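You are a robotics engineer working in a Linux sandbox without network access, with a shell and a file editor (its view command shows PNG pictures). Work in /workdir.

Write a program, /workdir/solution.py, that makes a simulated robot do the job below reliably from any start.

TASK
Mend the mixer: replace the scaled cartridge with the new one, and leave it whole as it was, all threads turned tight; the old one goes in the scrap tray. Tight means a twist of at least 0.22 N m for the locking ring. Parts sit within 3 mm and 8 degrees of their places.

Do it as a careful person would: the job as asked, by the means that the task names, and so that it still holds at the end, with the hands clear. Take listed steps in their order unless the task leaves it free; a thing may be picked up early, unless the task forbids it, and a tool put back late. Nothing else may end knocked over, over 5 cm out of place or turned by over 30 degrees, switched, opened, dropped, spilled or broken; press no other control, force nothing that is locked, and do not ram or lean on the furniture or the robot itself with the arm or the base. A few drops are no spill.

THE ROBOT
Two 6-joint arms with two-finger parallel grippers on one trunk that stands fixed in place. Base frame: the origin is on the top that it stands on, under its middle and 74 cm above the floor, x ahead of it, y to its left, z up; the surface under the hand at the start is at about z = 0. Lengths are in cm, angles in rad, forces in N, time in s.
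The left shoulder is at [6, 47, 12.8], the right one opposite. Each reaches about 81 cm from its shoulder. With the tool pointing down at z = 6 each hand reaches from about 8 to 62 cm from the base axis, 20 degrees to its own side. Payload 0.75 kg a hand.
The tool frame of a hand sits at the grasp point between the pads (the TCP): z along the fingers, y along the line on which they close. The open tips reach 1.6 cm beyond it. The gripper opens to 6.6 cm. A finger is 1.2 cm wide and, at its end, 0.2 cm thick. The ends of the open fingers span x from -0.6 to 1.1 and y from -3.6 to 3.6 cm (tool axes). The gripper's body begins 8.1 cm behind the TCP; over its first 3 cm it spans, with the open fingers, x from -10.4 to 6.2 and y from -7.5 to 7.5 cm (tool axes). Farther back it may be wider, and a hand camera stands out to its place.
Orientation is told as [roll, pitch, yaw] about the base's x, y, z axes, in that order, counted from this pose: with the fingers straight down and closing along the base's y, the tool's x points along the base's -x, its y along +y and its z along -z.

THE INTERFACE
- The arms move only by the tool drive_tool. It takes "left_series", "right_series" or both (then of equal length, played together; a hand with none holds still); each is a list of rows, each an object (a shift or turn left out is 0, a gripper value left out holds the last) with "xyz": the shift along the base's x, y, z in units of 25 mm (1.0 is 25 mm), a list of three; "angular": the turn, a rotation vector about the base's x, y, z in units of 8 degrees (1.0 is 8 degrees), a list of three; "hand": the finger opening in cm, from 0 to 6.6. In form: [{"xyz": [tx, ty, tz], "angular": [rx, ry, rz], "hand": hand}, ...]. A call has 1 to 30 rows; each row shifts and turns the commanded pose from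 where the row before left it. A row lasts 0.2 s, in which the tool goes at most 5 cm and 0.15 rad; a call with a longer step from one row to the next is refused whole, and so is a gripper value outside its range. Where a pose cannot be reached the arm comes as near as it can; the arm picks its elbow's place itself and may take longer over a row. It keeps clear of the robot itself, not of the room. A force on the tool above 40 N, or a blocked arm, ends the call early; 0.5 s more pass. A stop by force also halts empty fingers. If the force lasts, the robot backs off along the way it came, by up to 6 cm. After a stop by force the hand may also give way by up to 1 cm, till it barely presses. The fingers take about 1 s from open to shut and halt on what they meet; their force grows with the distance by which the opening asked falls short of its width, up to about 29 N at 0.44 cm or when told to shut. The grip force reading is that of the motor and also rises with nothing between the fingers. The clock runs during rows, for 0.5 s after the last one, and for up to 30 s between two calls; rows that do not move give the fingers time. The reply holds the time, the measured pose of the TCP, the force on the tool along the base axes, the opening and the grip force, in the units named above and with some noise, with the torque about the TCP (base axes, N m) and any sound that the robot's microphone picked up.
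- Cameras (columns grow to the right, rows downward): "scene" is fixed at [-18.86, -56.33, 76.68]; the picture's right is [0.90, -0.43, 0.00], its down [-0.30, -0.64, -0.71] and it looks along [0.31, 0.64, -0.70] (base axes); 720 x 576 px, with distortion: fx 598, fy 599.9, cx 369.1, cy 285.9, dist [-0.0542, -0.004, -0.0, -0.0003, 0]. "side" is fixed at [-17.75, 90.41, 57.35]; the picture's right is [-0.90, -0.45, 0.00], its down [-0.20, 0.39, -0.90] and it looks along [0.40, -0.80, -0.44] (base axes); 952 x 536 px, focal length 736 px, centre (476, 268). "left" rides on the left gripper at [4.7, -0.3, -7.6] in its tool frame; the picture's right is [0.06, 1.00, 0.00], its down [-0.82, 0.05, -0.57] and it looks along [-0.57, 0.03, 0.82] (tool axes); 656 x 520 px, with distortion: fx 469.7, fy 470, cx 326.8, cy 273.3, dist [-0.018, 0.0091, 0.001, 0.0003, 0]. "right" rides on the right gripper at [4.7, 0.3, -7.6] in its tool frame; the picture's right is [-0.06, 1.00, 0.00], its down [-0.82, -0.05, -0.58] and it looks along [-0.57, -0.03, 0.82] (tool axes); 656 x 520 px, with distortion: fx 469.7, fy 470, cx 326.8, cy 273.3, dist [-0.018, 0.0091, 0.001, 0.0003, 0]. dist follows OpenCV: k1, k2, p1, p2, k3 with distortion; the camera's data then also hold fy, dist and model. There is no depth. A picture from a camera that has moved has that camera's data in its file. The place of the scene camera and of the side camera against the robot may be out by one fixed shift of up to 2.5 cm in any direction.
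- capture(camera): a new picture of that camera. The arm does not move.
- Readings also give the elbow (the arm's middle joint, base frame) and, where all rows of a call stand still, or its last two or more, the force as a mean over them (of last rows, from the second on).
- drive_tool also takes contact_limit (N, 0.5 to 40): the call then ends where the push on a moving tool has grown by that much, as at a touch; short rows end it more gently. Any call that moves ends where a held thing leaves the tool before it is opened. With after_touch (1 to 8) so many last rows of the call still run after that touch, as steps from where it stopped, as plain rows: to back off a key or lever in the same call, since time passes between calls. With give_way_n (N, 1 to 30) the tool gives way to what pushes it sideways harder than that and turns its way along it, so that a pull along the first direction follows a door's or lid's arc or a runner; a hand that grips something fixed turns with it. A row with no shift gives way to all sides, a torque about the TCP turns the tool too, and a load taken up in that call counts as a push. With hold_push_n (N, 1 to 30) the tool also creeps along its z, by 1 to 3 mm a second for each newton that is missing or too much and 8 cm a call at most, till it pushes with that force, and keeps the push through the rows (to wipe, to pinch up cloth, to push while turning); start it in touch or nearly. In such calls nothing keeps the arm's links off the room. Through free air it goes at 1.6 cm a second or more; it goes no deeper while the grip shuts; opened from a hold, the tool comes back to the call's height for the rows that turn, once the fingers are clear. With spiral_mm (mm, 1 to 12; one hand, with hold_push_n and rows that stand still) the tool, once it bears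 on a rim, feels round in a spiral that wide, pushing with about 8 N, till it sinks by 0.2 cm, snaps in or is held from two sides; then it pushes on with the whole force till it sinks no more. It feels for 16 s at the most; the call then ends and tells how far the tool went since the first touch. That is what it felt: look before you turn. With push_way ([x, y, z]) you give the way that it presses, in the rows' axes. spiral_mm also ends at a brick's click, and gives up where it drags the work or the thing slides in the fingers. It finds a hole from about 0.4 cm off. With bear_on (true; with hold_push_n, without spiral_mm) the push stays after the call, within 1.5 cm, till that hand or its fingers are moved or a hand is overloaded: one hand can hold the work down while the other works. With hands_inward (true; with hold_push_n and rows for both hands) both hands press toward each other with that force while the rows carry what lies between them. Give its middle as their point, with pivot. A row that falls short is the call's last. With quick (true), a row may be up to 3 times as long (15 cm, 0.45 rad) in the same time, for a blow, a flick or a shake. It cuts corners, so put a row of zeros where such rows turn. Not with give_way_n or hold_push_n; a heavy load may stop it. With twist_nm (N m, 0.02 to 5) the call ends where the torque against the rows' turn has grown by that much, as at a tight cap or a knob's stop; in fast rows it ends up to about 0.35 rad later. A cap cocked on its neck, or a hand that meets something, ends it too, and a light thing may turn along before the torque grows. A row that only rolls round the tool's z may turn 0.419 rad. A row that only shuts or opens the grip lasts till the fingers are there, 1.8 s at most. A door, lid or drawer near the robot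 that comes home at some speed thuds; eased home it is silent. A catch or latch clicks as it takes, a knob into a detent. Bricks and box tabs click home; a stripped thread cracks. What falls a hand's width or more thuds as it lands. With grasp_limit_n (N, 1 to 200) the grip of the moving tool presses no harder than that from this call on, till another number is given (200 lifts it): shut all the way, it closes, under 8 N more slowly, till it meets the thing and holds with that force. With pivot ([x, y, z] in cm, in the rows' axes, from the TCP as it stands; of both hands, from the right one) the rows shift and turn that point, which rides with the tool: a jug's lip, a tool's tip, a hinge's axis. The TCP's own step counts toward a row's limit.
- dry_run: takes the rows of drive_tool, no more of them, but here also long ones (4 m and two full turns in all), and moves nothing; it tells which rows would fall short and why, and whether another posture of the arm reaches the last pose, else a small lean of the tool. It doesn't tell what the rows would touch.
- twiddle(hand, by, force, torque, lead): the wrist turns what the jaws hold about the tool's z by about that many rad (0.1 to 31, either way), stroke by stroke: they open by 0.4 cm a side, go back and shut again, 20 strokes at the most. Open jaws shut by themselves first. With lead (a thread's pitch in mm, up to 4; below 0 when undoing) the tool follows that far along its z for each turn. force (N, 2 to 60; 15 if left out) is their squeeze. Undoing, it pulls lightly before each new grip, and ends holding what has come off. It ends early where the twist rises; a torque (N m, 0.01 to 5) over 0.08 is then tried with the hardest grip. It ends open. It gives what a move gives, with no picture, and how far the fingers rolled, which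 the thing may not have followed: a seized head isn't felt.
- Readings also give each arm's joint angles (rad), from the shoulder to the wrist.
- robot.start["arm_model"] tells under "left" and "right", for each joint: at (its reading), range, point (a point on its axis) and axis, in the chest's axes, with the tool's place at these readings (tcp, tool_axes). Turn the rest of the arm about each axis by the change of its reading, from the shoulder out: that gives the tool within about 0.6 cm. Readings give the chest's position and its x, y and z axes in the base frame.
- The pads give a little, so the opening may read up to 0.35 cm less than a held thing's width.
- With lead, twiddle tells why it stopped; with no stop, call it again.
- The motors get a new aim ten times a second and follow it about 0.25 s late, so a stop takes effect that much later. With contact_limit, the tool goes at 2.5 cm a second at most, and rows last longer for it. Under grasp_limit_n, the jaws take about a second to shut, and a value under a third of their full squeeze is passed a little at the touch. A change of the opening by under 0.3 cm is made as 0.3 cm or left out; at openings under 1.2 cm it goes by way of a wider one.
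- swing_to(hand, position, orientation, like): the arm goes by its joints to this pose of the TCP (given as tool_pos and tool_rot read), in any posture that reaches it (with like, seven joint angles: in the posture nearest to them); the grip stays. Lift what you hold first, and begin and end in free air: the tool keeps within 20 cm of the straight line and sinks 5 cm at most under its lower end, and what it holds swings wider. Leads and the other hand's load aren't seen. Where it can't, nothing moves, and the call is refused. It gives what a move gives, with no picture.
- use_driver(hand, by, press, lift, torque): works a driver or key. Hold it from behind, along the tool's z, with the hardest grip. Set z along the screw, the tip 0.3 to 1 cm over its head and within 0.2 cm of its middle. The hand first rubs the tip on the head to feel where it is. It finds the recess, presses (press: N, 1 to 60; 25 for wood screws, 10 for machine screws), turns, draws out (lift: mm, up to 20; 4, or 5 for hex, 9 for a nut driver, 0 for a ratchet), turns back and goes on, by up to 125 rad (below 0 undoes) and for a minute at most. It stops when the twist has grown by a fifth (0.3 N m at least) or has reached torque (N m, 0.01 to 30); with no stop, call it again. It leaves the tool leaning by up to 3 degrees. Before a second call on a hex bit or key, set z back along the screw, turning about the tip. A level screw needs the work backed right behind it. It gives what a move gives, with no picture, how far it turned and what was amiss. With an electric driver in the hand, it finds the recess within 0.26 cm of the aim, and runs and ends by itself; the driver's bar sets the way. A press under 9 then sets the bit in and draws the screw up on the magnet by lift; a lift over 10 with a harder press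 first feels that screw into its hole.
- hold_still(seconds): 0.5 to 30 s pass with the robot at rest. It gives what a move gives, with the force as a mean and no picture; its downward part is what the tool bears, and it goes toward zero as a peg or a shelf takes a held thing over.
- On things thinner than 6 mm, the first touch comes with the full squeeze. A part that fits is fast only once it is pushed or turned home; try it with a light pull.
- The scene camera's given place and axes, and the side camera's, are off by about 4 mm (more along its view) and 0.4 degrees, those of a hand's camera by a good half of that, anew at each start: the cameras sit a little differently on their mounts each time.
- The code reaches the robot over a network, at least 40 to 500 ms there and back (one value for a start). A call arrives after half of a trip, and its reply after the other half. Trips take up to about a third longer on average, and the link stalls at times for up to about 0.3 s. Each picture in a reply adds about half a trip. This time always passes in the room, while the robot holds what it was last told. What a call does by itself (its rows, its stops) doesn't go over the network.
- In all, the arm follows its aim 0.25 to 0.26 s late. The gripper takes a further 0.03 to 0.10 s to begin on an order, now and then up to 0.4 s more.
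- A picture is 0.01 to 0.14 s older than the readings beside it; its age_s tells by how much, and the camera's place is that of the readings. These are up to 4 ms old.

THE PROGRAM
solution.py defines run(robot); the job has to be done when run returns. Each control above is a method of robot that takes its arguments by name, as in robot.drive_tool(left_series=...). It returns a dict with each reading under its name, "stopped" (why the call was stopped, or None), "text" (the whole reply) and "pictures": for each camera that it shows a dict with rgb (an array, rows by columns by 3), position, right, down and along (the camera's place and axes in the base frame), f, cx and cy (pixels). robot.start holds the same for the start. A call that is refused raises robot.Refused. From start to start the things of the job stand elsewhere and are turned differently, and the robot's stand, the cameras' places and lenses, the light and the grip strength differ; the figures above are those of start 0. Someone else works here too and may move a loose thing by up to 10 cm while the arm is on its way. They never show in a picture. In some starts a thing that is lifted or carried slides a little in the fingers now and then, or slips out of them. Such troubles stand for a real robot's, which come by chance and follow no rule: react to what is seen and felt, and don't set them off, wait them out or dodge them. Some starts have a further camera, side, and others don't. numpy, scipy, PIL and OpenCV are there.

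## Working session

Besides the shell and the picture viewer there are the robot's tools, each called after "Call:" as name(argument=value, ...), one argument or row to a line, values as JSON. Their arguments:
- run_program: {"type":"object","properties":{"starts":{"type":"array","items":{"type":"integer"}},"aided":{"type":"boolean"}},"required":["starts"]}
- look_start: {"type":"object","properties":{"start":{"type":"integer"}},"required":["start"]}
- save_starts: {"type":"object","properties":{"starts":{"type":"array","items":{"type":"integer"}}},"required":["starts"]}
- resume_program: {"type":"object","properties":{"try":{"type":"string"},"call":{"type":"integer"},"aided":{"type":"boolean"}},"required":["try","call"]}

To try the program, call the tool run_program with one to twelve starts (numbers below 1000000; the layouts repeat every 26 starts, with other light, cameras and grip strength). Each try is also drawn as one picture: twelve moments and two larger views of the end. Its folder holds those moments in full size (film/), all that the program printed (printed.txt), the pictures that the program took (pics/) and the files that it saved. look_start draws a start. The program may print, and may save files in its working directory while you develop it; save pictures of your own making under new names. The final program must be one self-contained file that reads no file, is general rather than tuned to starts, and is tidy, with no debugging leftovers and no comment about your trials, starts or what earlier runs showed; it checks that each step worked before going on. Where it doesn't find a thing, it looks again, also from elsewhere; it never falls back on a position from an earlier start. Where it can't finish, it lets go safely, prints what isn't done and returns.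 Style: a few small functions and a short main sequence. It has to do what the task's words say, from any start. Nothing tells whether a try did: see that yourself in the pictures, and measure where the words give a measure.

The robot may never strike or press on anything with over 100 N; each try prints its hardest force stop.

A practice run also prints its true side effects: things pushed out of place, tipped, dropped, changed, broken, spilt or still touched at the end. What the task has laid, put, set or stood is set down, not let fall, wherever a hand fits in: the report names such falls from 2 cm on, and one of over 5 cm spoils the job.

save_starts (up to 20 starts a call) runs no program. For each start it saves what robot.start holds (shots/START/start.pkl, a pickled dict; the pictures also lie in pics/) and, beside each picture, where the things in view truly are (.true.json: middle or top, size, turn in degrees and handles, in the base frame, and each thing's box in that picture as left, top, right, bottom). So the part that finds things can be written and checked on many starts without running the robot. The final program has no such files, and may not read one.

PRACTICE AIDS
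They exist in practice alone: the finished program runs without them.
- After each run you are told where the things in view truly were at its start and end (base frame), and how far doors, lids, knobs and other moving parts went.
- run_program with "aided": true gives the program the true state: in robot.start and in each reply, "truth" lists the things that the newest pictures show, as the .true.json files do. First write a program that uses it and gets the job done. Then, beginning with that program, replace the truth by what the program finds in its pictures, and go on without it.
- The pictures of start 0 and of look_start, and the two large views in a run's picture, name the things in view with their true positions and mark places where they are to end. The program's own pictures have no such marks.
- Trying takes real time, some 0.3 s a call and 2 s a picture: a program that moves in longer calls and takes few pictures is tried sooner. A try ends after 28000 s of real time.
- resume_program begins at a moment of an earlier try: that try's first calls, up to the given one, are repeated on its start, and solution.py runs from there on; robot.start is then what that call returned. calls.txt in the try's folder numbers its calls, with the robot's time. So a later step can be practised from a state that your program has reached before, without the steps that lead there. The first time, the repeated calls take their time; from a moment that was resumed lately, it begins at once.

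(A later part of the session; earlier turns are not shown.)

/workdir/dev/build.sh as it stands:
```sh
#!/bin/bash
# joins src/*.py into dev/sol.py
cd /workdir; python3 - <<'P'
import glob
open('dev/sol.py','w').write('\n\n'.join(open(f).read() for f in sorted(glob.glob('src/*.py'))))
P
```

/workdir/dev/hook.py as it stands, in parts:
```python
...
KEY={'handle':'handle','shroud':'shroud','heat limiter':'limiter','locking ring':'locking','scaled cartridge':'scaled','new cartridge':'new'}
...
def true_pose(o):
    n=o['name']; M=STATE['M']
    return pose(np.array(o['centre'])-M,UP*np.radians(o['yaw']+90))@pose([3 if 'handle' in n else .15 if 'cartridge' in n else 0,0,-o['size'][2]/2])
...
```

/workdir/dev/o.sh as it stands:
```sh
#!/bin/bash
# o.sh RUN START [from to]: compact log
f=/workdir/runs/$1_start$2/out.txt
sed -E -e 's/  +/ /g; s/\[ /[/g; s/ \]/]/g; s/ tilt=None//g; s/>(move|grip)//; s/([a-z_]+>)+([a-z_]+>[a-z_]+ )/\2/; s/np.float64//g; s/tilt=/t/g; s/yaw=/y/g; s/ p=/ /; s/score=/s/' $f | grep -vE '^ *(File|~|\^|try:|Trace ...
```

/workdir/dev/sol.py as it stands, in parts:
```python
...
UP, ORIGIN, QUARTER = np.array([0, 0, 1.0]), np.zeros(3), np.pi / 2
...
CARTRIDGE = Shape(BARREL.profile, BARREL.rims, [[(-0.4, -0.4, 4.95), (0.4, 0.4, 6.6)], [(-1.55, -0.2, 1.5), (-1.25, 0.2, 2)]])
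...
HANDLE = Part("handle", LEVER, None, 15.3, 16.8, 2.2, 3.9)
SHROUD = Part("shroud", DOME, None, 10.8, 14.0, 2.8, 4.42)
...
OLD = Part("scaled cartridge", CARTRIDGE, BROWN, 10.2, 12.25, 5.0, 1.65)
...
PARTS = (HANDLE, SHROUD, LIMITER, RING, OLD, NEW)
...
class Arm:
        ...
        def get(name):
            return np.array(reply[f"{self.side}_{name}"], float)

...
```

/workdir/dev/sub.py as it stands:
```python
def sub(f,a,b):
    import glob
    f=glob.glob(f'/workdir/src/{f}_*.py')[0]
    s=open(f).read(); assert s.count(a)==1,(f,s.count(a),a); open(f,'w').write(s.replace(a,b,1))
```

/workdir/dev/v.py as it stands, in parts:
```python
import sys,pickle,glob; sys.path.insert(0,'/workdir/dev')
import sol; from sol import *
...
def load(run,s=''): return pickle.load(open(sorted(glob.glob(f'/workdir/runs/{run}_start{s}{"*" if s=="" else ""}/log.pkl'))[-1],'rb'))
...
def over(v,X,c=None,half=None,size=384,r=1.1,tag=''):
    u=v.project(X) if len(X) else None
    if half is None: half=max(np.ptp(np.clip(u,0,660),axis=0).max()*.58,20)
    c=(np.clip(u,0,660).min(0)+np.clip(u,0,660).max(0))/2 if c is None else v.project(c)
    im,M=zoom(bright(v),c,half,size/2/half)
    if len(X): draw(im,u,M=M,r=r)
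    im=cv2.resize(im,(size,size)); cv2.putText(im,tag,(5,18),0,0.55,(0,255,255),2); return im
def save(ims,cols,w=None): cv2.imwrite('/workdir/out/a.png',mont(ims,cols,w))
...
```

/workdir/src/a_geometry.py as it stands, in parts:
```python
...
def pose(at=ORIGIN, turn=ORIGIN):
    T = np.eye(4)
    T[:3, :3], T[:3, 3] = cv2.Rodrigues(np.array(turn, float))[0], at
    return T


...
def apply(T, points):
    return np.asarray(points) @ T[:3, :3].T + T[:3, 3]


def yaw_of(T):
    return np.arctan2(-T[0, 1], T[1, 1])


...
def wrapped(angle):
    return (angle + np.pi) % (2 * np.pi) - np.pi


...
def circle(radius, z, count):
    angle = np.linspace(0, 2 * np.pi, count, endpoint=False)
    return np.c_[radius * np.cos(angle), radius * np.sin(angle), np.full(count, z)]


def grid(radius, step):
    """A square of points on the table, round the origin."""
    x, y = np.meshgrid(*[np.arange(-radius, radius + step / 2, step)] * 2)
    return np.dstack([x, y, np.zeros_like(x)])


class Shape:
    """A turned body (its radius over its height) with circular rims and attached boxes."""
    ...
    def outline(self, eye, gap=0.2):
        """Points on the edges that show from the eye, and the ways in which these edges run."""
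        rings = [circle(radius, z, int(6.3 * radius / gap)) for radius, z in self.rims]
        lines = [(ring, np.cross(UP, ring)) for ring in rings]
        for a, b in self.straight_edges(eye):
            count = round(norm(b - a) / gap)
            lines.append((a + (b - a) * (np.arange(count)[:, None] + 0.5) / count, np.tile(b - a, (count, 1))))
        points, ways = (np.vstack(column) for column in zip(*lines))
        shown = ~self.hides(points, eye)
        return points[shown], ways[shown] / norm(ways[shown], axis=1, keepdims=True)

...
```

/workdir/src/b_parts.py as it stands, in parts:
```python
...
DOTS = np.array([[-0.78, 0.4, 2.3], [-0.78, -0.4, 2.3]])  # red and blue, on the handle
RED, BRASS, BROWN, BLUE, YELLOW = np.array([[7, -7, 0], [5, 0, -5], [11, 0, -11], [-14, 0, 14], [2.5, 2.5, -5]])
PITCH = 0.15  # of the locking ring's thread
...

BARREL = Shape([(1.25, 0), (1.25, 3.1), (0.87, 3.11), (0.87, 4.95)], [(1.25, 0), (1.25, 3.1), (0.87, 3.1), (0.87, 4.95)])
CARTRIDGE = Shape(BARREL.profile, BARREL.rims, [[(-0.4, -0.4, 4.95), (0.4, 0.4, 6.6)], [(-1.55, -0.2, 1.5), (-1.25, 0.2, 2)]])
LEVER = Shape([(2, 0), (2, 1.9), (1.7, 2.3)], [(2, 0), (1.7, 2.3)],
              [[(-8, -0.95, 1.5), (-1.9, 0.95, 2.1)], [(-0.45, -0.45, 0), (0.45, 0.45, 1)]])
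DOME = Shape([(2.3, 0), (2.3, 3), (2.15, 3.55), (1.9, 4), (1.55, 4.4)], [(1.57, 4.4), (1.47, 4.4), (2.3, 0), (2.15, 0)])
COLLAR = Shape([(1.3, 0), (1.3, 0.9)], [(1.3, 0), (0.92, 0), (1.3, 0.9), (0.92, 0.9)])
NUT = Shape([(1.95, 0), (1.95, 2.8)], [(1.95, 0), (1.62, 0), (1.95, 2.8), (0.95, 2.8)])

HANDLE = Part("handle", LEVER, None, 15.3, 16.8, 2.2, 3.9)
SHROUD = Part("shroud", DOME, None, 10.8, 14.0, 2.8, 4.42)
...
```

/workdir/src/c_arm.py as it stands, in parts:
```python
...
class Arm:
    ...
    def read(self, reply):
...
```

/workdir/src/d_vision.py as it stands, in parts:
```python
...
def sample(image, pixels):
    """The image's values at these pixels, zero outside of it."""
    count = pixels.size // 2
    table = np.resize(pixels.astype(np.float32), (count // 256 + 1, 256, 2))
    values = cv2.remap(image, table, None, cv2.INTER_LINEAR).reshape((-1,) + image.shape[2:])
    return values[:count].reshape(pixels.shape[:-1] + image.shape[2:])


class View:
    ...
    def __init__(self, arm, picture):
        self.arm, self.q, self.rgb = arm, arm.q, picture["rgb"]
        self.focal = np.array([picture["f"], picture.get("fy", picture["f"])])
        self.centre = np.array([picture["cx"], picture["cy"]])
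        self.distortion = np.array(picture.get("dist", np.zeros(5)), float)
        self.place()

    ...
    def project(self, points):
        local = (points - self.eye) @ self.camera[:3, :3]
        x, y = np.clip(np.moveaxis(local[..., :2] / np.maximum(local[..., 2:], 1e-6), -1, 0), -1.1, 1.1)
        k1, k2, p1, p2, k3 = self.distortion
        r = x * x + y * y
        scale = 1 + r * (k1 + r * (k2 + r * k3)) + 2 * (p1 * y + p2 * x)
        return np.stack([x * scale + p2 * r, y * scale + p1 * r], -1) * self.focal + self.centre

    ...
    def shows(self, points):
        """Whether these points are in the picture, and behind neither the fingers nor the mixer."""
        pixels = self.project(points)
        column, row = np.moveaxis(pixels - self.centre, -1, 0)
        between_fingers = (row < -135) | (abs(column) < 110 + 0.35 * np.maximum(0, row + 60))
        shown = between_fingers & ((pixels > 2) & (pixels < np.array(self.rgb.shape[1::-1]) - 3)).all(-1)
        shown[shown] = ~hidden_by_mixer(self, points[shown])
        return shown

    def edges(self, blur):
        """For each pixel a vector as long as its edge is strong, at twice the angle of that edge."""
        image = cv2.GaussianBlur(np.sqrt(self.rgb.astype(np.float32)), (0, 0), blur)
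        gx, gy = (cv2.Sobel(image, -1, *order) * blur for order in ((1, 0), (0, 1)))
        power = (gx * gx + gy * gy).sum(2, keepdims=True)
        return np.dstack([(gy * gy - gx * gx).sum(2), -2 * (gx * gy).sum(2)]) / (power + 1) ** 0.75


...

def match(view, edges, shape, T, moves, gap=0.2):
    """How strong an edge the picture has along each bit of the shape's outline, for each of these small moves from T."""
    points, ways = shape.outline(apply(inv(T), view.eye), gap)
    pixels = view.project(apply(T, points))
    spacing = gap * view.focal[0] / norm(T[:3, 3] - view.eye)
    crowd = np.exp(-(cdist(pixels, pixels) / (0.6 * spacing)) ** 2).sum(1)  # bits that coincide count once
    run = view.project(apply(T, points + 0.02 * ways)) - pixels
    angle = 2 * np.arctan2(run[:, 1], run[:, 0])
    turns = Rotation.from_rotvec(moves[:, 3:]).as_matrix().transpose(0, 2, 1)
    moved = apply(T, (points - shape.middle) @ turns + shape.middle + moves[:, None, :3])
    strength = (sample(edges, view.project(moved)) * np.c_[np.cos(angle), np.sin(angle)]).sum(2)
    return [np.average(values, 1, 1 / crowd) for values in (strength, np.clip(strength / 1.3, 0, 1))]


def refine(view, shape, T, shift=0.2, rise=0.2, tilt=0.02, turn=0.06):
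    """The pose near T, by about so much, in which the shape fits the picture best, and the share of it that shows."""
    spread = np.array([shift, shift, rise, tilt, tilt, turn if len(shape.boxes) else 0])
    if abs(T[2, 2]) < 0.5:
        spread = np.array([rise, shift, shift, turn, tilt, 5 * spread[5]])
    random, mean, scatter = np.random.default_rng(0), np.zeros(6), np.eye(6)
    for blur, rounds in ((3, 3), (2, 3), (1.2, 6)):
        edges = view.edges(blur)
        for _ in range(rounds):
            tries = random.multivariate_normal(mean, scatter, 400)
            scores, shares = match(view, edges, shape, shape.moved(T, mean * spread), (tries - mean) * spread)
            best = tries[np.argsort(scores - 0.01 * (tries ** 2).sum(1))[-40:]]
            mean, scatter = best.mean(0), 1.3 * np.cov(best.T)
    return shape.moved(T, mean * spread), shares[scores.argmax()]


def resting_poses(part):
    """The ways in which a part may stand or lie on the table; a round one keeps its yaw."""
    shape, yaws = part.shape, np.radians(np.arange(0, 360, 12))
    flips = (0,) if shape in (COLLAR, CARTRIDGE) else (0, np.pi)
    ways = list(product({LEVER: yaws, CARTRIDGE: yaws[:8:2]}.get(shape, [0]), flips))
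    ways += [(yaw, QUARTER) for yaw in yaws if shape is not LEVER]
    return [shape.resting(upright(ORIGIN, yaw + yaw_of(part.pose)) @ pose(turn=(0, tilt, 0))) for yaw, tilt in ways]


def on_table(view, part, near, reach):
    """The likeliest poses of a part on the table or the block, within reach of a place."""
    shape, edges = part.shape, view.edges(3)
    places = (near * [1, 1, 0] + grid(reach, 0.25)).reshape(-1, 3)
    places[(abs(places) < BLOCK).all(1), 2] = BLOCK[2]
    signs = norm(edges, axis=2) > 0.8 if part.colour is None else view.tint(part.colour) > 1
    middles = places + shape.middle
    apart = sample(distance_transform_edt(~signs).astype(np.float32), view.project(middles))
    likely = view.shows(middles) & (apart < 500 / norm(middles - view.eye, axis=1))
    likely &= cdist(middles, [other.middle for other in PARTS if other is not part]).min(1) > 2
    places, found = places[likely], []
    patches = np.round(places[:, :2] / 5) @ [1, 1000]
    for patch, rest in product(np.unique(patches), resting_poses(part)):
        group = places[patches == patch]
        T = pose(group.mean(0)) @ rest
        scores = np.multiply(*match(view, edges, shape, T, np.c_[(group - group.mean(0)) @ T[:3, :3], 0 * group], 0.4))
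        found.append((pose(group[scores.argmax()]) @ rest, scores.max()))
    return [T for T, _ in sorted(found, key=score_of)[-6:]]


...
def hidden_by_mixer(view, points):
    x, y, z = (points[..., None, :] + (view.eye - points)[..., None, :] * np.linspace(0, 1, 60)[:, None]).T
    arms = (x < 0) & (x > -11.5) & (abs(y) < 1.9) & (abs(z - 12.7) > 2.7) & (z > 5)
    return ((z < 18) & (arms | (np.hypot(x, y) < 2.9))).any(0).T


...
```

View /workdir/out/a.png

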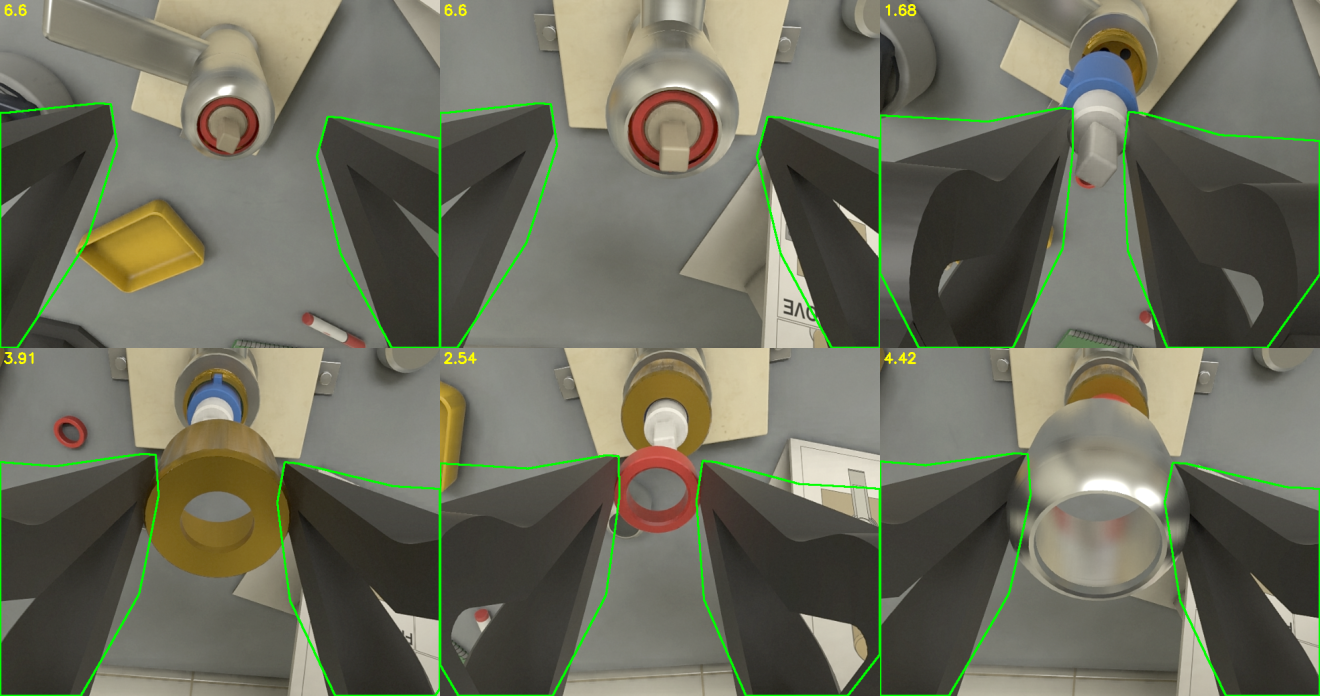

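```bash
cd /workdir; cat > /tmp/e.py <<'E'
import sys; sys.path.insert(0,'/workdir/dev')
from sub import sub
sub('a','''        rings = [circle(radius, z, int(6.3 * radius / gap)) for radius, z in self.rims]
        lines = [(ring, np.cross(UP, ring)) for ring in rings]
''','''        rings = [circle(radius, z, int(6.3 * radius / gap)) for radius, z in self.rims]
        for below, (radius, z), above in zip(self.profile, self.profile[1:], self.profile[2:]):
            ring = circle(radius, z, int(6.3 * radius / gap))
            facing = [(z1 - z0) * (ring[:, :2] @ eye[:2] / radius - radius) > (r1 - r0) * (eye[2] - z)
                      for (r0, z0), (r1, z1) in ((below, (radius, z)), ((radius, z), above))]
            rings.append(ring[facing[0] != facing[1]])
        lines = [(ring, np.cross(UP, ring)) for ring in rings]
''')
sub('b','[(2, 0), (2, 1.9), (1.7, 2.3)], [(2, 0), (1.7, 2.3)]','[(2, 0), (2, 1.95), (1.7, 2.35)], [(2, 0), (1.7, 2.35)]')
sub('b','(1.9, 4), (1.55, 4.4)], [(1.57, 4.4), (1.47, 4.4),','(1.9, 4), (1.52, 4.42)], [(1.52, 4.42), (1.42, 4.42),')
sub('b','Shape([(1.3, 0), (1.3, 0.9)], [(1.3, 0), (0.92, 0), (1.3, 0.9), (0.92, 0.9)])','Shape([(1.3, 0), (1.3, 0.9)], [(1.3, 0), (0.9, 0), (1.3, 0.9), (0.9, 0.9)])')
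sub('d','self.arm, self.q, self.rgb = arm, arm.q, picture["rgb"]','self.arm, self.q, self.opening, self.rgb = arm, arm.q, arm.opening, picture["rgb"]')
sub('d','''        between_fingers = (row < -135) | (abs(column) < 110 + 0.35 * np.maximum(0, row + 60))
        shown = between_fingers & ((pixels > 2) & (pixels < np.array(self.rgb.shape[1::-1]) - 3)).all(-1)
        shown[shown] = ~hidden_by_mixer(self, points[shown])
        return shown
''','''        between_fingers = (row < -125) | (abs(column) < 21 * self.opening - 10 + 0.35 * np.maximum(0, row + 60))
        shown = between_fingers & ((pixels > 2) & (pixels < np.array(self.rgb.shape[1::-1]) - 3)).all(-1)
        low = shown & (points[..., 2] < 9)
        shown[low] = ~hidden_by_mixer(self, points[low])
        return shown & ((norm(points[..., :2], axis=-1) > 1.6) | (points[..., 2] > OLD.mouth))
''')
s=open('/workdir/src/d_vision.py').read()
a,b=s.index('def match'),s.index('def resting_poses')
s=s[:a]+'''def match(view, edges, shape, T, moves, gap=0.2):
    """For each of these small moves from T: how strong the edges along the outline are, and what share of it they support."""
    points, ways = shape.outline(apply(inv(T), view.eye), gap)
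    pixels = view.project(apply(T, points))
    spacing = gap * view.focal[0] / norm(T[:3, 3] - view.eye)
    weights = 1 / np.exp(-(cdist(pixels, pixels) / (0.6 * spacing)) ** 2).sum(1)  # bits that coincide count once
    shown = weights * view.shows(apply(T, points))
    run = view.project(apply(T, points + 0.02 * ways)) - pixels
    angle = 2 * np.arctan2(run[:, 1], run[:, 0])
    turns = Rotation.from_rotvec(moves[:, 3:]).as_matrix().transpose(0, 2, 1)
    moved = apply(T, (points - shape.middle) @ turns + shape.middle + moves[:, None, :3])
    strength = (sample(edges, view.project(moved)) * np.c_[np.cos(angle), np.sin(angle)]).sum(2)
    return strength @ weights / weights.sum(), np.clip(strength / 1.3, 0, 1) @ shown / max(shown.sum(), 0.6 * weights.sum())


'''+s[s.index('def refine'):]
s=s.replace('scores = np.multiply(*match(view, edges, shape, T, np.c_[(group - group.mean(0)) @ T[:3, :3], 0 * group], 0.4))','scores = np.multiply(*match(view, edges, shape, T, np.c_[(group - group.mean(0)) @ T[:3, :3], 0 * group], 0.4))')
open('/workdir/src/d_vision.py','w').write(s)
E
python3 /tmp/e.py; dev/build.sh; cd dev; cat > ev.py <<'E'
# close-view evaluation: refine from truth; negatives on the mixer
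from v import *
import hook,collections
def truths(D):
    hook.STATE['M']=D['M']; cur={}; ev=sorted([(c['n'],c['truth'],c['load']) for c in D['calls']]+[(v.n,v.truth,None) for v in D['views']],key=lambda e:e[0]); byn={}
    for n,t,l in ev:
        for o in t or []:
            for p in PARTS:
                if hook.KEY[p.name] in o['name']: cur[p.name]=o
        byn[n]=dict(cur)
    return byn
if __name__=='__main__':
  R=collections.defaultdict(list)
  for run,s in eval(sys.argv[1]):
    D=load(run,s); tr=truths(D); cnt=collections.Counter()
    for f in D['fits']:
        v=D['views'][f['view']]
        if not any(k in v.tag for k in('search>look_at','reach_for','check_hold','find_lug')) or 'guesses' in v.tag: continue
        ps=[p for p in PARTS if p.shape.height==f['shape'].height and p.name in tr[v.n]]
        if not ps: continue
        p=min(ps,key=lambda p:norm(hook.true_pose(tr[v.n][p.name])[:3,3]-f['T'][:3,3])); o=tr[v.n][p.name]; T=hook.true_pose(o)
        if (o.get('tilt') or 0)>4 or norm(T[:3,3]-f['T'][:3,3])>1.5: continue
        kind='hand' if 'check_hold' in v.tag else 'mixer' if T[2,3]>9 else 'table'
        cnt[p.name,kind]+=1
        if cnt[p.name,kind]>3: continue
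        G=pose([.08,-.08,.1])@T
        F,sh=refine(v,p.shape,G,0.2,0.3,0.02)
        R[p.name[-7:]+p.name[0],kind].append((*(F-T)[:3,3],np.degrees(np.arccos(min(1,F[2,2]))),np.degrees(wrapped(yaw_of(F)-yaw_of(T))),sh))
        if kind=='mixer' and cnt[p.name,kind]==1:
            for q in PARTS[:4]:
                if q.seat+q.shape.height>p.seat+p.shape.height+.1 or (q is SHROUD and p is not HANDLE and p is not SHROUD) or (q is not p and p.shape is CARTRIDGE):
                    R[q.name[-7:],'NEG'].append((0,0,0,0,0,max(refine(v,q.shape,pose(UP*z),0.3,0.5,0.15,0.3)[1] for z in np.arange(q.seat,17))))
  for k in sorted(R):
    a=np.array(R[k]); print(k,len(a),*(('mean',a.mean(0)[:5],'sd',a.std(0)[:5]) if k[1]!='NEG' else ()),'share',np.sort(a[:,5])[::-1 if k[1]=='NEG' else 1][:4],np.median(a[:,5]).round(2))
E
time python3 ev.py "[('022',s) for s in (0,5,7,13)]+[('015',13),('015',7)]"
```

```text
('handle', 'NEG') 21 share [0.63 0.6  0.59 0.56] 0.49
('limiter', 'NEG') 15 share [0.81 0.78 0.77 0.73] 0.7
('limiterh', 'hand') 10 mean [-0.12 -0.04  0.2   1.51 -0.01] sd [0.1  0.17 0.06 0.89 0.01] share [0.88 0.9  0.91 0.92] 0.94
('limiterh', 'mixer') 16 mean [-0.11  0.04  0.37  1.04 -0.  ] sd [0.06 0.12 0.08 0.5  0.  ] share [0.87 0.87 0.87 0.88] 0.9
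('limiterh', 'table') 10 mean [ 0.02  0.15  0.43  1.1  -0.  ] sd [0.07 0.14 0.07 0.15 0.  ] share [1. 1. 1. 1.] 1.0
('ng ring', 'NEG') 9 share [0.74 0.73 0.73 0.72] 0.69
('ng ringl', 'hand') 8 mean [ 0.04 -0.06  0.02  1.65  0.01] sd [0.15 0.12 0.1  0.75 0.01] share [0.25 0.84 0.85 0.85] 0.86
('ng ringl', 'mixer') 16 mean [-0.06  0.02  0.05  0.52  0.  ] sd [0.05 0.09 0.05 0.25 0.  ] share [0.81 0.82 0.84 0.84] 0.86
('ng ringl', 'table') 10 mean [-0.02  0.02  0.07  0.75  0.  ] sd [0.12 0.17 0.15 0.45 0.  ] share [0.96 0.98 0.99 0.99] 0.99
('rtridgen', 'hand') 7 mean [ 0.08 -0.13 -0.38  1.42  0.19] sd [0.09 0.13 0.09 1.03 1.1 ] share [0.82 0.85 0.87 0.89] 0.89
('rtridgen', 'mixer') 3 mean [ 0.1  -0.12  0.17  2.29  0.78] sd [0.04 0.03 0.01 0.35 2.37] share [0.81 0.85 0.85] 0.85
('rtridgen', 'table') 13 mean [-0.    0.01  0.06  0.78 -0.67] sd [0.13 0.11 0.14 0.33 2.03] share [0.79 0.81 0.88 0.89] 0.9
('rtridges', 'hand') 4 mean [-0.01 -0.07 -0.24  1.15 -0.36] sd [0.35 0.08 0.36 0.46 1.83] share [0.72 0.72 0.74 0.74] 0.73
('rtridges', 'mixer') 16 mean [ 0.07 -0.07  0.01  1.06 -0.36] sd [0.08 0.15 0.14 0.63 2.1 ] share [0.   0.64 0.75 0.76] 0.83
('rtridges', 'table') 5 mean [ 0.09  0.01  0.01  0.98 -0.94] sd [0.33 0.15 0.09 0.66 1.77] share [0.78 0.81 0.81 0.85] 0.81
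('shroud', 'NEG') 21 share [0.92 0.91 0.88 0.88] 0.68
real	1m10.594s
user	1m9.257s
sys	0m1.490s
```

```bash
cd /workdir/dev; cat > t3.py <<'E'
from ev import *
ims=[]
def o(v,shape,T,tag): 
    F,_=refine(v,shape,T,0.15,0.001,0.01)
    X=apply(F,shape.outline(apply(inv(F),v.eye),.15)[0]); return over(v,X,size=440,r=.8,tag=tag)
for s in (13,5):
  D=load('022',s); V=D['views']; tr=truths(D)
  hv=[v for v in V if 'check_hold' in v.tag][0]; i=hv.i
  for v in (V[i-1],hv,[w for w in V[i:] if 'search' in w.tag][0]):
    ims.append(o(v,CARTRIDGE,hook.true_pose(tr[v.n]['new cartridge']),f'{v.i} {v.tag}'))
save(ims,3)
E
python3 t3.py
```

```text
(no output)
```

View /workdir/out/a.png

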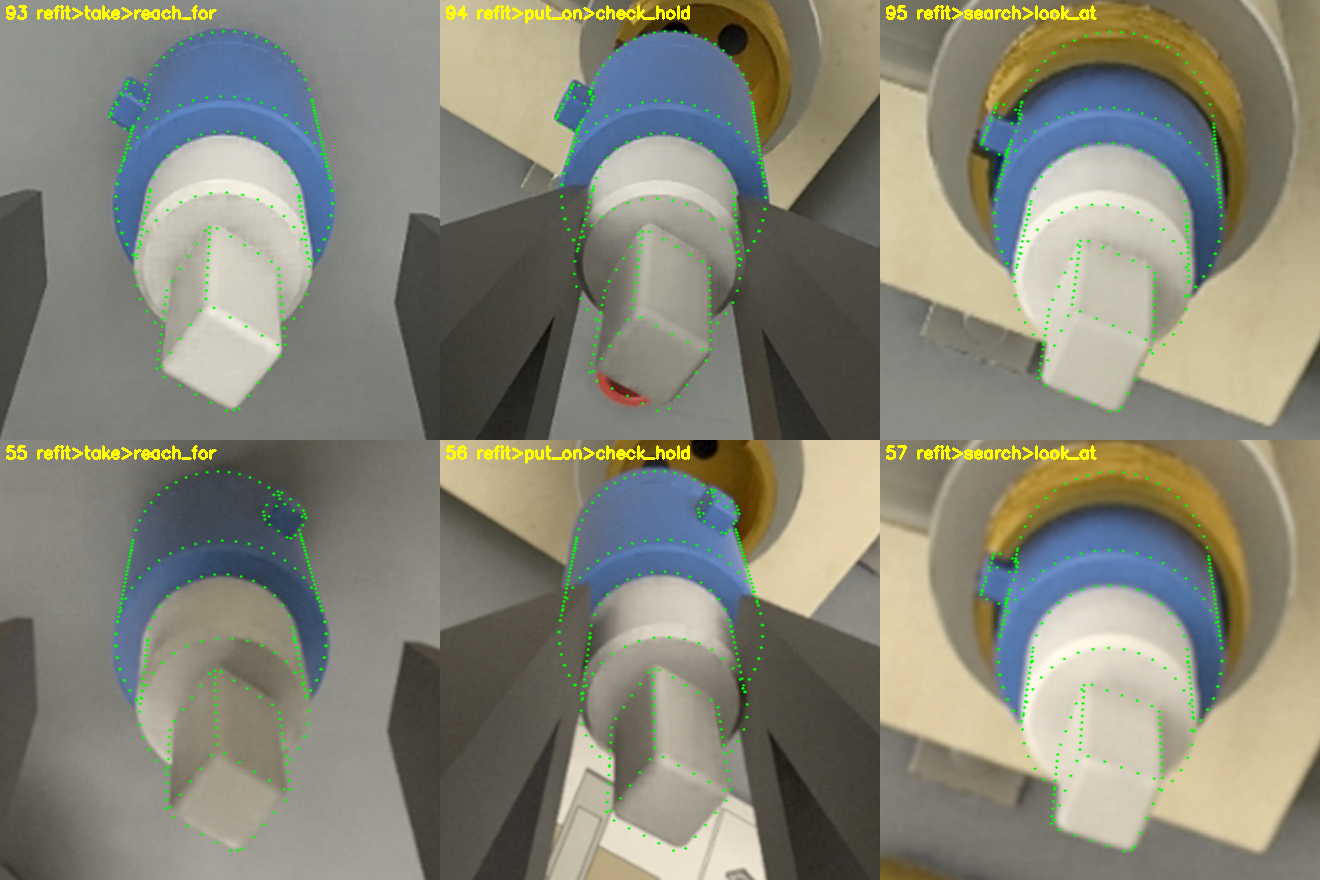

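```bash
cd /workdir; cat > /tmp/e.py <<'E'
import sys; sys.path.insert(0,'/workdir/dev')
from sub import sub
sub('d','''    shown = weights * view.shows(apply(T, points))
''','''    shown = weights * view.shows(apply(T, points))
    weights = shown / max(shown.sum(), 0.6 * weights.sum())
''')
sub('d','return strength @ weights / weights.sum(), np.clip(strength / 1.3, 0, 1) @ shown / max(shown.sum(), 0.6 * weights.sum())','return strength @ weights, np.clip(strength / 1.3, 0, 1) @ weights')
E
python3 /tmp/e.py; dev/build.sh; cd dev; sed -i "s/p.shape.height==f\['shape'\].height/abs(p.shape.height-f['shape'].height)<.12/" ev.py; cat > fitshape.py <<'E'
from ev import *
def cases(name,runs,nmax=3):
    out=[]
    for run,s in runs:
        D=load(run,s); tr=truths(D); cnt=collections.Counter(); seen=set()
        for f in D['fits']:
            v=D['views'][f['view']]
            if v.i in seen or not any(k in v.tag for k in('search>look_at','reach_for','check_hold','refit')) or 'guesses' in v.tag: continue
            for p in PARTS:
                if name in p.name and p.name in tr[v.n] and abs(p.shape.height-f['shape'].height)<.12:
                    o=tr[v.n][p.name]; T=hook.true_pose(o)
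                    if (o.get('tilt') or 0)>3 or norm(T[:3,3]-f['T'][:3,3])>1 or T[2,3]<9 or not v.shows(apply(T,p.shape.middle+UP*p.shape.height/2)[None])[0]: continue
                    k=(p.name,'check' in v.tag); cnt[k]+=1
                    if cnt[k]<=nmax: v.E=v.edges(1.2); out.append([v,T]); seen.add(v.i)
    return out
def fit(name,make,x,runs=[('022',s) for s in (0,5,7,13)]+[('015',13),('015',7)]):
    C=cases(name,runs); x=np.array(x,float); g=np.zeros((25,6)); g[:,:2]=grid(.03,.015).reshape(-1,3)[:,:2]
    def score(x): sh=make(*x); return np.mean([match(v,v.E,sh,T,g,.1)[0].max() for v,T in C])
    for it in range(3):
        for c in C: c[1]=refine(c[0],make(*x),c[1],.1,.001,.01)[0]
        for k in range(len(x)):
            d=np.array([-.04,-.02,0,.02,.04])/(1+it/2); s=[score(x+np.eye(len(x))[k]*e) for e in d]; p=np.polyfit(d,s,2)
            x[k]+=np.clip(-p[1]/2/p[0],d[0],d[-1]) if p[0]<0 else d[np.argmax(s)]
    print(name,len(C),x.round(3).tolist(),score(x),flush=True)
if sys.argv[1]=='a':
  fit('cartridge',lambda rb,rb2,hb,rn,rn2,hn,st,ht: Shape([(rb,0),(rb,hb-.1),(rb2,hb),(rn,hb+.01),(rn,hn-.1),(rn2,hn)],[(rb,0),(rb2,hb),(rn,hb),(rn2,hn)],[[(-st,-st,hn),(st,st,ht)],[(-1.55,-.2,1.5),(-1.25,.2,2)]]),[1.25,1.18,3.15,.86,.79,5,.39,6.6])
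  fit('limiter',lambda ro,ri,h: Shape([(ro,0),(ro,h)],[(ro,0),(ri,0),(ro,h),(ri,h)]),[1.32,.92,.95])
else:
  fit('shroud',lambda r,z1,r2,r3,ro,ri,h: Shape([(r,0),(r,z1),(r2,3.55),(r3,4),(ro,h)],[(ro,h),(ri,h),(r,0),(2.15,0)]),[2.3,3,2.17,1.92,1.52,1.42,4.42])
  fit('handle',lambda r,z1,rt,h,w,z2,z3: Shape([(r,0),(r,z1),(rt,h)],[(r,0),(rt,h)],[[(-8,-w,z2),(-1.9,w,z3)]]),[2,1.95,1.7,2.37,.95,1.5,2.1])
  fit('locking',lambda r,ri,h: Shape([(r,0),(r,h)],[(r,0),(r,h),(ri,h)]),[1.95,.95,2.8])
E
(python3 fitshape.py a & python3 fitshape.py b; wait)
```

```text
shroud 28 [2.309, 3.087, 2.257, 1.86, 1.544, 1.445, 4.463] 2.413869577928146
cartridge 26 [1.278, 1.263, 3.237, 0.882, 0.832, 4.913, 0.377, 6.613] 2.002705392672403
handle 18 [1.996, 1.936, 1.694, 2.384, 0.915, 1.557, 2.034] 2.0160222828579144
limiter 25 [1.336, 0.921, 0.925] 2.454655083313187
locking 24 [1.971, 0.9, 2.777] 2.447038075577376
```

```bash
cd /workdir; python3 - <<'E'
s=open('/workdir/src/b_parts.py').read()
a,b=s.index('BARREL ='),s.index('HANDLE =')
s=s[:a]+'''BARREL = Shape([(1.27, 0), (1.27, 3.2), (0.88, 3.21), (0.88, 4.83), (0.83, 4.93)], [(1.27, 0), (1.27, 3.2), (0.88, 3.2), (0.83, 4.93)])
CARTRIDGE = Shape(BARREL.profile, BARREL.rims, [[(-0.38, -0.38, 4.93), (0.38, 0.38, 6.6)], [(-1.55, -0.2, 1.5), (-1.27, 0.2, 2)]])
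LEVER = Shape([(2, 0), (2, 1.94), (1.7, 2.38)], [(2, 0), (1.7, 2.38)],
              [[(-8, -0.92, 1.55), (-1.9, 0.92, 2.05)], [(-0.45, -0.45, 0), (0.45, 0.45, 1)]])
DOME = Shape([(2.3, 0), (2.3, 3.1), (2.22, 3.55), (1.88, 4), (1.54, 4.45)], [(1.54, 4.45), (1.44, 4.45), (2.3, 0), (2.15, 0)])
COLLAR = Shape([(1.335, 0), (1.335, 0.93)], [(1.335, 0), (0.92, 0), (1.335, 0.93), (0.92, 0.93)])
NUT = Shape([(1.97, 0), (1.97, 2.78)], [(1.97, 0), (1.62, 0), (1.97, 2.78), (0.92, 2.78)])

'''+s[b:]
s=s.replace('[[7, -7, 0], [5, 0, -5],','[[7, -7, 0], [0, 8, -8],')
open('/workdir/src/b_parts.py','w').write(s)
s=open('/workdir/dev/ev.py').read()
s=s.replace("max(refine(v,q.shape,pose(UP*z),0.3,0.5,0.15,0.3)[1] for z in np.arange(q.seat,17))","max((lambda r:r[1]*(r[0][2,3]>q.seat-.4))(refine(v,q.shape,pose(UP*z),0.3,0.5,0.15,0.3)) for z in np.arange(q.seat,17))")
open('/workdir/dev/ev.py','w').write(s)
E
dev/build.sh; cd dev; python3 ev.py "[('022',s) for s in (0,5,7,13)]+[('015',13),('015',7)]"
```

```text
('handle', 'NEG') 27 share [0.56 0.53 0.51 0.51] 0.31
('handleh', 'hand') 3 mean [ 0.11 -0.07  0.02  1.55  0.08] sd [0.16 0.1  0.09 0.47 1.29] share [0.59 0.63 0.69] 0.63
('handleh', 'mixer') 16 mean [ 0.01 -0.   -0.06  0.37  0.24] sd [0.06 0.07 0.05 0.11 1.62] share [0.77 0.79 0.79 0.8 ] 0.82
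('handleh', 'table') 8 mean [ 0.05 -0.05 -0.19  1.14 -1.01] sd [0.1  0.1  0.08 0.59 0.62] share [0.73 0.76 0.79 0.84] 0.85
('limiter', 'NEG') 15 share [0.75 0.74 0.68 0.68] 0.63
('limiterh', 'hand') 10 mean [ 0.   -0.05 -0.04  1.51 -0.01] sd [0.1  0.17 0.07 0.97 0.01] share [0.87 0.89 0.9  0.9 ] 0.93
('limiterh', 'mixer') 16 mean [-0.01  0.    0.07  1.01 -0.  ] sd [0.04 0.07 0.06 0.55 0.  ] share [0.87 0.87 0.88 0.88] 0.9
('limiterh', 'table') 10 mean [ 0.05  0.09  0.06  1.07 -0.  ] sd [0.07 0.07 0.07 0.1  0.  ] share [1. 1. 1. 1.] 1.0
('ng ring', 'NEG') 9 share [0.64 0.64 0.64 0.61] 0.61
('ng ringl', 'hand') 8 mean [ 0.06 -0.06 -0.01  1.66  0.01] sd [0.13 0.13 0.09 0.74 0.01] share [0.25 0.86 0.86 0.87] 0.87
('ng ringl', 'mixer') 16 mean [-0.03  0.01 -0.03  0.36  0.  ] sd [0.05 0.08 0.05 0.23 0.  ] share [0.84 0.84 0.85 0.85] 0.87
('ng ringl', 'table') 10 mean [0.02 0.   0.05 0.25 0.  ] sd [0.08 0.15 0.07 0.1  0.  ] share [0.94 0.97 0.97 0.99] 0.99
('rtridgen', 'hand') 7 mean [ 0.06 -0.12 -0.16  1.33  0.08] sd [0.09 0.13 0.1  0.75 0.74] share [0.84 0.85 0.85 0.88] 0.88
('rtridgen', 'mixer') 3 mean [ 0.09 -0.07  0.1   1.47 -0.09] sd [0.03 0.01 0.01 0.07 0.55] share [0.86 0.87 0.89] 0.87
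('rtridgen', 'table') 13 mean [-0.    0.01  0.1   0.73 -0.76] sd [0.13 0.11 0.1  0.26 1.58] share [0.83 0.85 0.86 0.87] 0.89
('rtridges', 'hand') 4 mean [-0.12 -0.04 -0.1   1.47 -1.26] sd [0.34 0.1  0.17 0.47 1.46] share [0.73 0.79 0.82 0.83] 0.81
('rtridges', 'mixer') 16 mean [ 0.11 -0.06  0.03  1.26 -0.7 ] sd [0.07 0.12 0.14 0.57 1.93] share [0.   0.71 0.79 0.82] 0.92
('rtridges', 'table') 5 mean [ 0.06  0.02 -0.02  0.69 -0.73] sd [0.3  0.17 0.06 0.46 1.04] share [0.78 0.83 0.85 0.86] 0.85
('shroud', 'NEG') 21 share [0.75 0.67 0.66 0.66] 0.6
('shrouds', 'hand') 13 mean [ 0.05 -0.04  0.03  1.75 -0.01] sd [0.08 0.06 0.04 0.76 0.01] share [0.87 0.87 0.88 0.88] 0.89
('shrouds', 'mixer') 16 mean [-0.01 -0.02 -0.05  0.71  0.  ] sd [0.05 0.09 0.18 0.49 0.01] share [0.72 0.75 0.76 0.77] 0.8
('shrouds', 'table') 10 mean [ 0.1  -0.11 -0.68  0.92  0.  ] sd [0.07 0.11 0.36 0.27 0.  ] share [0.75 0.79 0.81 0.86] 0.9
```

```bash
cd /workdir/dev; cat > t3.py <<'E'
from ev import *
ims=[]
def o(v,shape,T,tag,rise=.3): 
    F,sh=refine(v,shape,T,0.15,rise,0.01); print(tag,(F-T)[:3,3],sh)
    X=apply(F,shape.outline(apply(inv(F),v.eye),.2)[0]); return over(v,X,size=330,r=.8,tag=tag)
for s in (13,5):
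  D=load('022',s); V=D['views']; tr=truths(D)
  fs=[f for f in D['fits'] if f['shape'].height==4.4 and f['T'][2,3]<3]
  for f in fs[1],fs[3]:
    v=V[f['view']]; T=hook.true_pose(tr[v.n]['shroud'])
    ims+=[o(v,DOME,T,f'{v.i} fixed z',.001),o(v,DOME,T,f'{v.i} free')]
for s in (5,7,13):
  D=load('022',s); V=D['views']; tr=truths(D)
  for f in D['fits']:
    v=V[f['view']]
    if f['shape'].height==2.8 and 'check' in v.tag: ims.append(o(v,NUT,hook.true_pose(tr[v.n]['locking ring']),f'{s} {v.i}'))
save(ims[:12],4)
E
python3 t3.py
```

```text
106 fixed z [-0.03  0.09  0.  ] 0.8943583270281823
106 free [ 0.08 -0.01 -0.86] 0.9256664199177137
108 fixed z [0.06 0.05 0.  ] 0.8042467890885021
108 free [0.04 0.05 0.1 ] 0.8630742875642093
84 fixed z [-0.04 -0.03  0.  ] 0.8585535061554798
84 free [ 0.04 -0.15 -0.69] 0.8839987045513285
86 fixed z [-0.09 -0.05 -0.  ] 0.8367941360211398
86 free [-0.09 -0.05  0.01] 0.8358126782992065
5 61 [ 0.11 -0.04  0.01] 0.8802185276120472
5 65 [ 0.06 -0.07  0.02] 0.8640044242906524
7 102 [ 0.01 -0.   -0.02] 0.9002250761081508
13 99 [-0.    0.04  0.08] 0.8923520396405973
```

View /workdir/out/a.png

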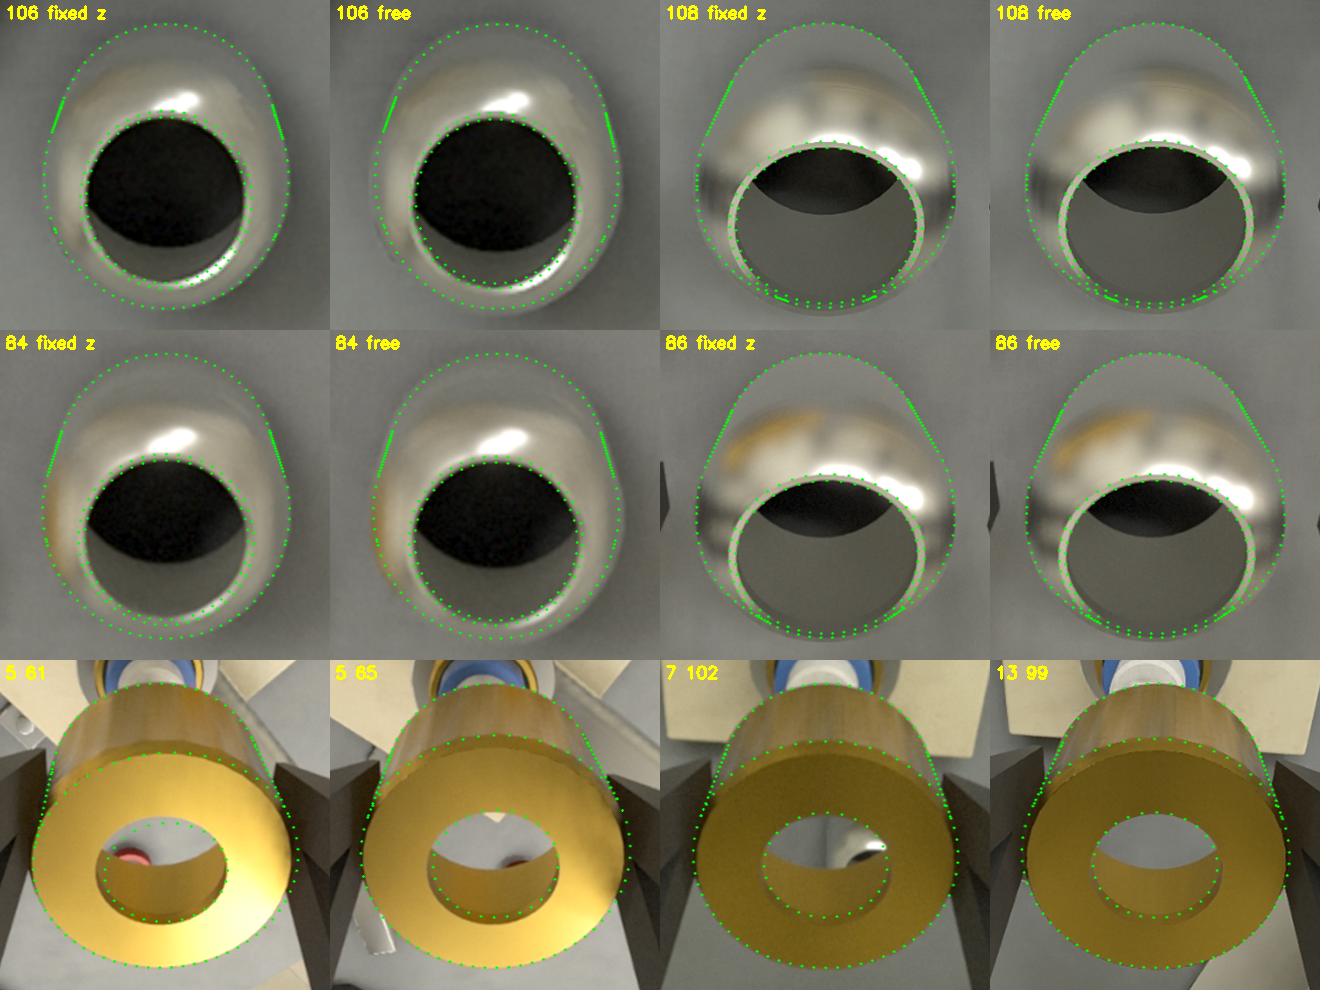

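```bash
cd /workdir/dev; python3 - <<'E'
s=open('fitshape.py').read()
s=s[:s.index("if sys.argv[1]")]+'''if sys.argv[1]=='a':
  fit('locking',lambda r,z,rt,ri,h: Shape([(r,0),(r,z),(rt,h)],[(r,0),(rt,h),(ri,h)]),[1.95,2.68,1.85,.97,2.8])
else:
  fit('shroud',lambda r,z1,r2,r3,ri,h: Shape([(r,0),(r,z1),(r2,3.55),(r3,4),(1.53,h)],[(ri,h),(r,0),(2.15,0)]),[2.3,3.1,2.2,1.92,1.43,4.42])
'''
open('fitshape.py','w').write(s)
E
(python3 fitshape.py a & python3 fitshape.py b; wait)
```

```text
locking 24 [1.992, 2.685, 1.904, 0.982, 2.85] 2.37026219193918
shroud 28 [2.316, 3.187, 2.265, 2.007, 1.448, 4.426] 2.3321811601338474
```

```bash
cd /workdir; W=260 dev/o.sh 022 5 452 466 | grep -v 'steer'; W=200 dev/o.sh 022 5 | grep -E 'lift>|put_on>(travel|check)' | grep -c . ; python3 - <<'E'
import re,collections
for s in (5,7,13):
    c=collections.Counter()
    for l in open(f'/workdir/runs/022_start{s}/out.txt'):
        m=re.match(r'#(\d+) \S+ \d+ (\w+>\w+(>\w+)?)',l)
        if m and int(m.group(1))<800: c[m.group(2)]+=1
    print(s,c.most_common(9))
E
```

```text
#452 l 849 screw_tight>push [-0.05 0.03 13.45] t[-0.3 -0.2] y88 F=[0.2 -6.7 3.1] Tz=0.06 w=3.9 foot=[0. -0. 11.27] 
#453 l 851 screw_tight>roll [-0.03 0.03 13.44] t[-0.2 -0.3] y73 F=[1.2 -7. 3.1] Tz=0.14 w=3.9 foot=[0.01 -0.02 11.27] T: ring [0. 0. 11.3] y37 t0
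#454 l 858 screw_tight>roll [-0.1 -0.07 13.38] t[-0.3 -1.] y-131 F=[1.6 -9. 1.7] Tz=0.29 w=3.9 foot=[-0.14 -0.05 11.21] T: ring [0. 0. 11.2] y-167 t0
#455 l 863 screw_tight>roll [1.86 -1.46 13.76] t[2.1 -4.7] y142 F=[13.3 -28.7 -13.9] Tz=0.41 w=1.92 foot=[2. -1.6 11.59] T: ring [0. 0. 11.2] y-172 t0
Once more, as the locking ring has slipped out of the fingers.
#456 l 870 look_at>travel [-0.57 2.15 20.21] t[-2.3 4.9] y-73 F=[1.2 0.1 -3.8] Tz=-0.12 w=6.59 
Once more, as the left arm was held up on its way (None).
#457 l 871 look_at>travel [0.76 0.51 21.62] t[0.2 -1.2] y-71 F=[-2. 8.4 -4.3] Tz=-0.08 w=6.59 
#458 VIEW 62 search>look_at 
 locate ng ring v62 [-0.02 0.1 11.25] y-0.0 t[0.1 -0.2] up=1.0 s0.92
 best_grasp ((0.0), 0)
#459 l 876 reach_for>travel [0.4 -0.17 18.26] t[0.5 -0.4] y0 F=[0.7 -1.3 3.5] Tz=-0.09 w=5.89 
#460 VIEW 63 take>reach_for 
 refine v63 [-0.07 -0. 11.26] y-0.0 t[0.1 -0.2] up=1.0 s0.92
#466 VIEW 64 take>reach_for 
 refine v64 [-0.09 -0.01 11.24] y-0.0 t[-0. -0.2] up=1.0 s0.86
57
5 [('refit>take>reach_for', 112), ('refit>put_on>screw_tight', 95), ('refit>put_on>goes_home', 84), ('refit>put_on>descend', 59), ('remove>take>unscrew', 52), ('remove>take>reach_for', 46), ('refit>take>unscrew', 43), ('set_aside>set_down>lower', 31), ('refit>search>look_at', 28)]
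7 [('refit>take>reach_for', 104), ('refit>put_on>goes_home', 104), ('remove>take>reach_for', 61), ('remove>search>look_at', 54), ('remove>take>unscrew', 52), ('refit>put_on>screw_tight', 47), ('refit>put_on>descend', 42), ('set_aside>set_down>lower', 41), ('remove>search>guesses', 36)]
13 [('refit>put_on>goes_home', 100), ('refit>take>reach_for', 89), ('remove>take>reach_for', 59), ('refit>put_on>descend', 54), ('remove>take>unscrew', 49), ('remove>search>look_at', 48), ('refit>put_on>screw_tight', 45), ('scrap>take>reach_for', 37), ('remove>search>guesses', 36)]
```

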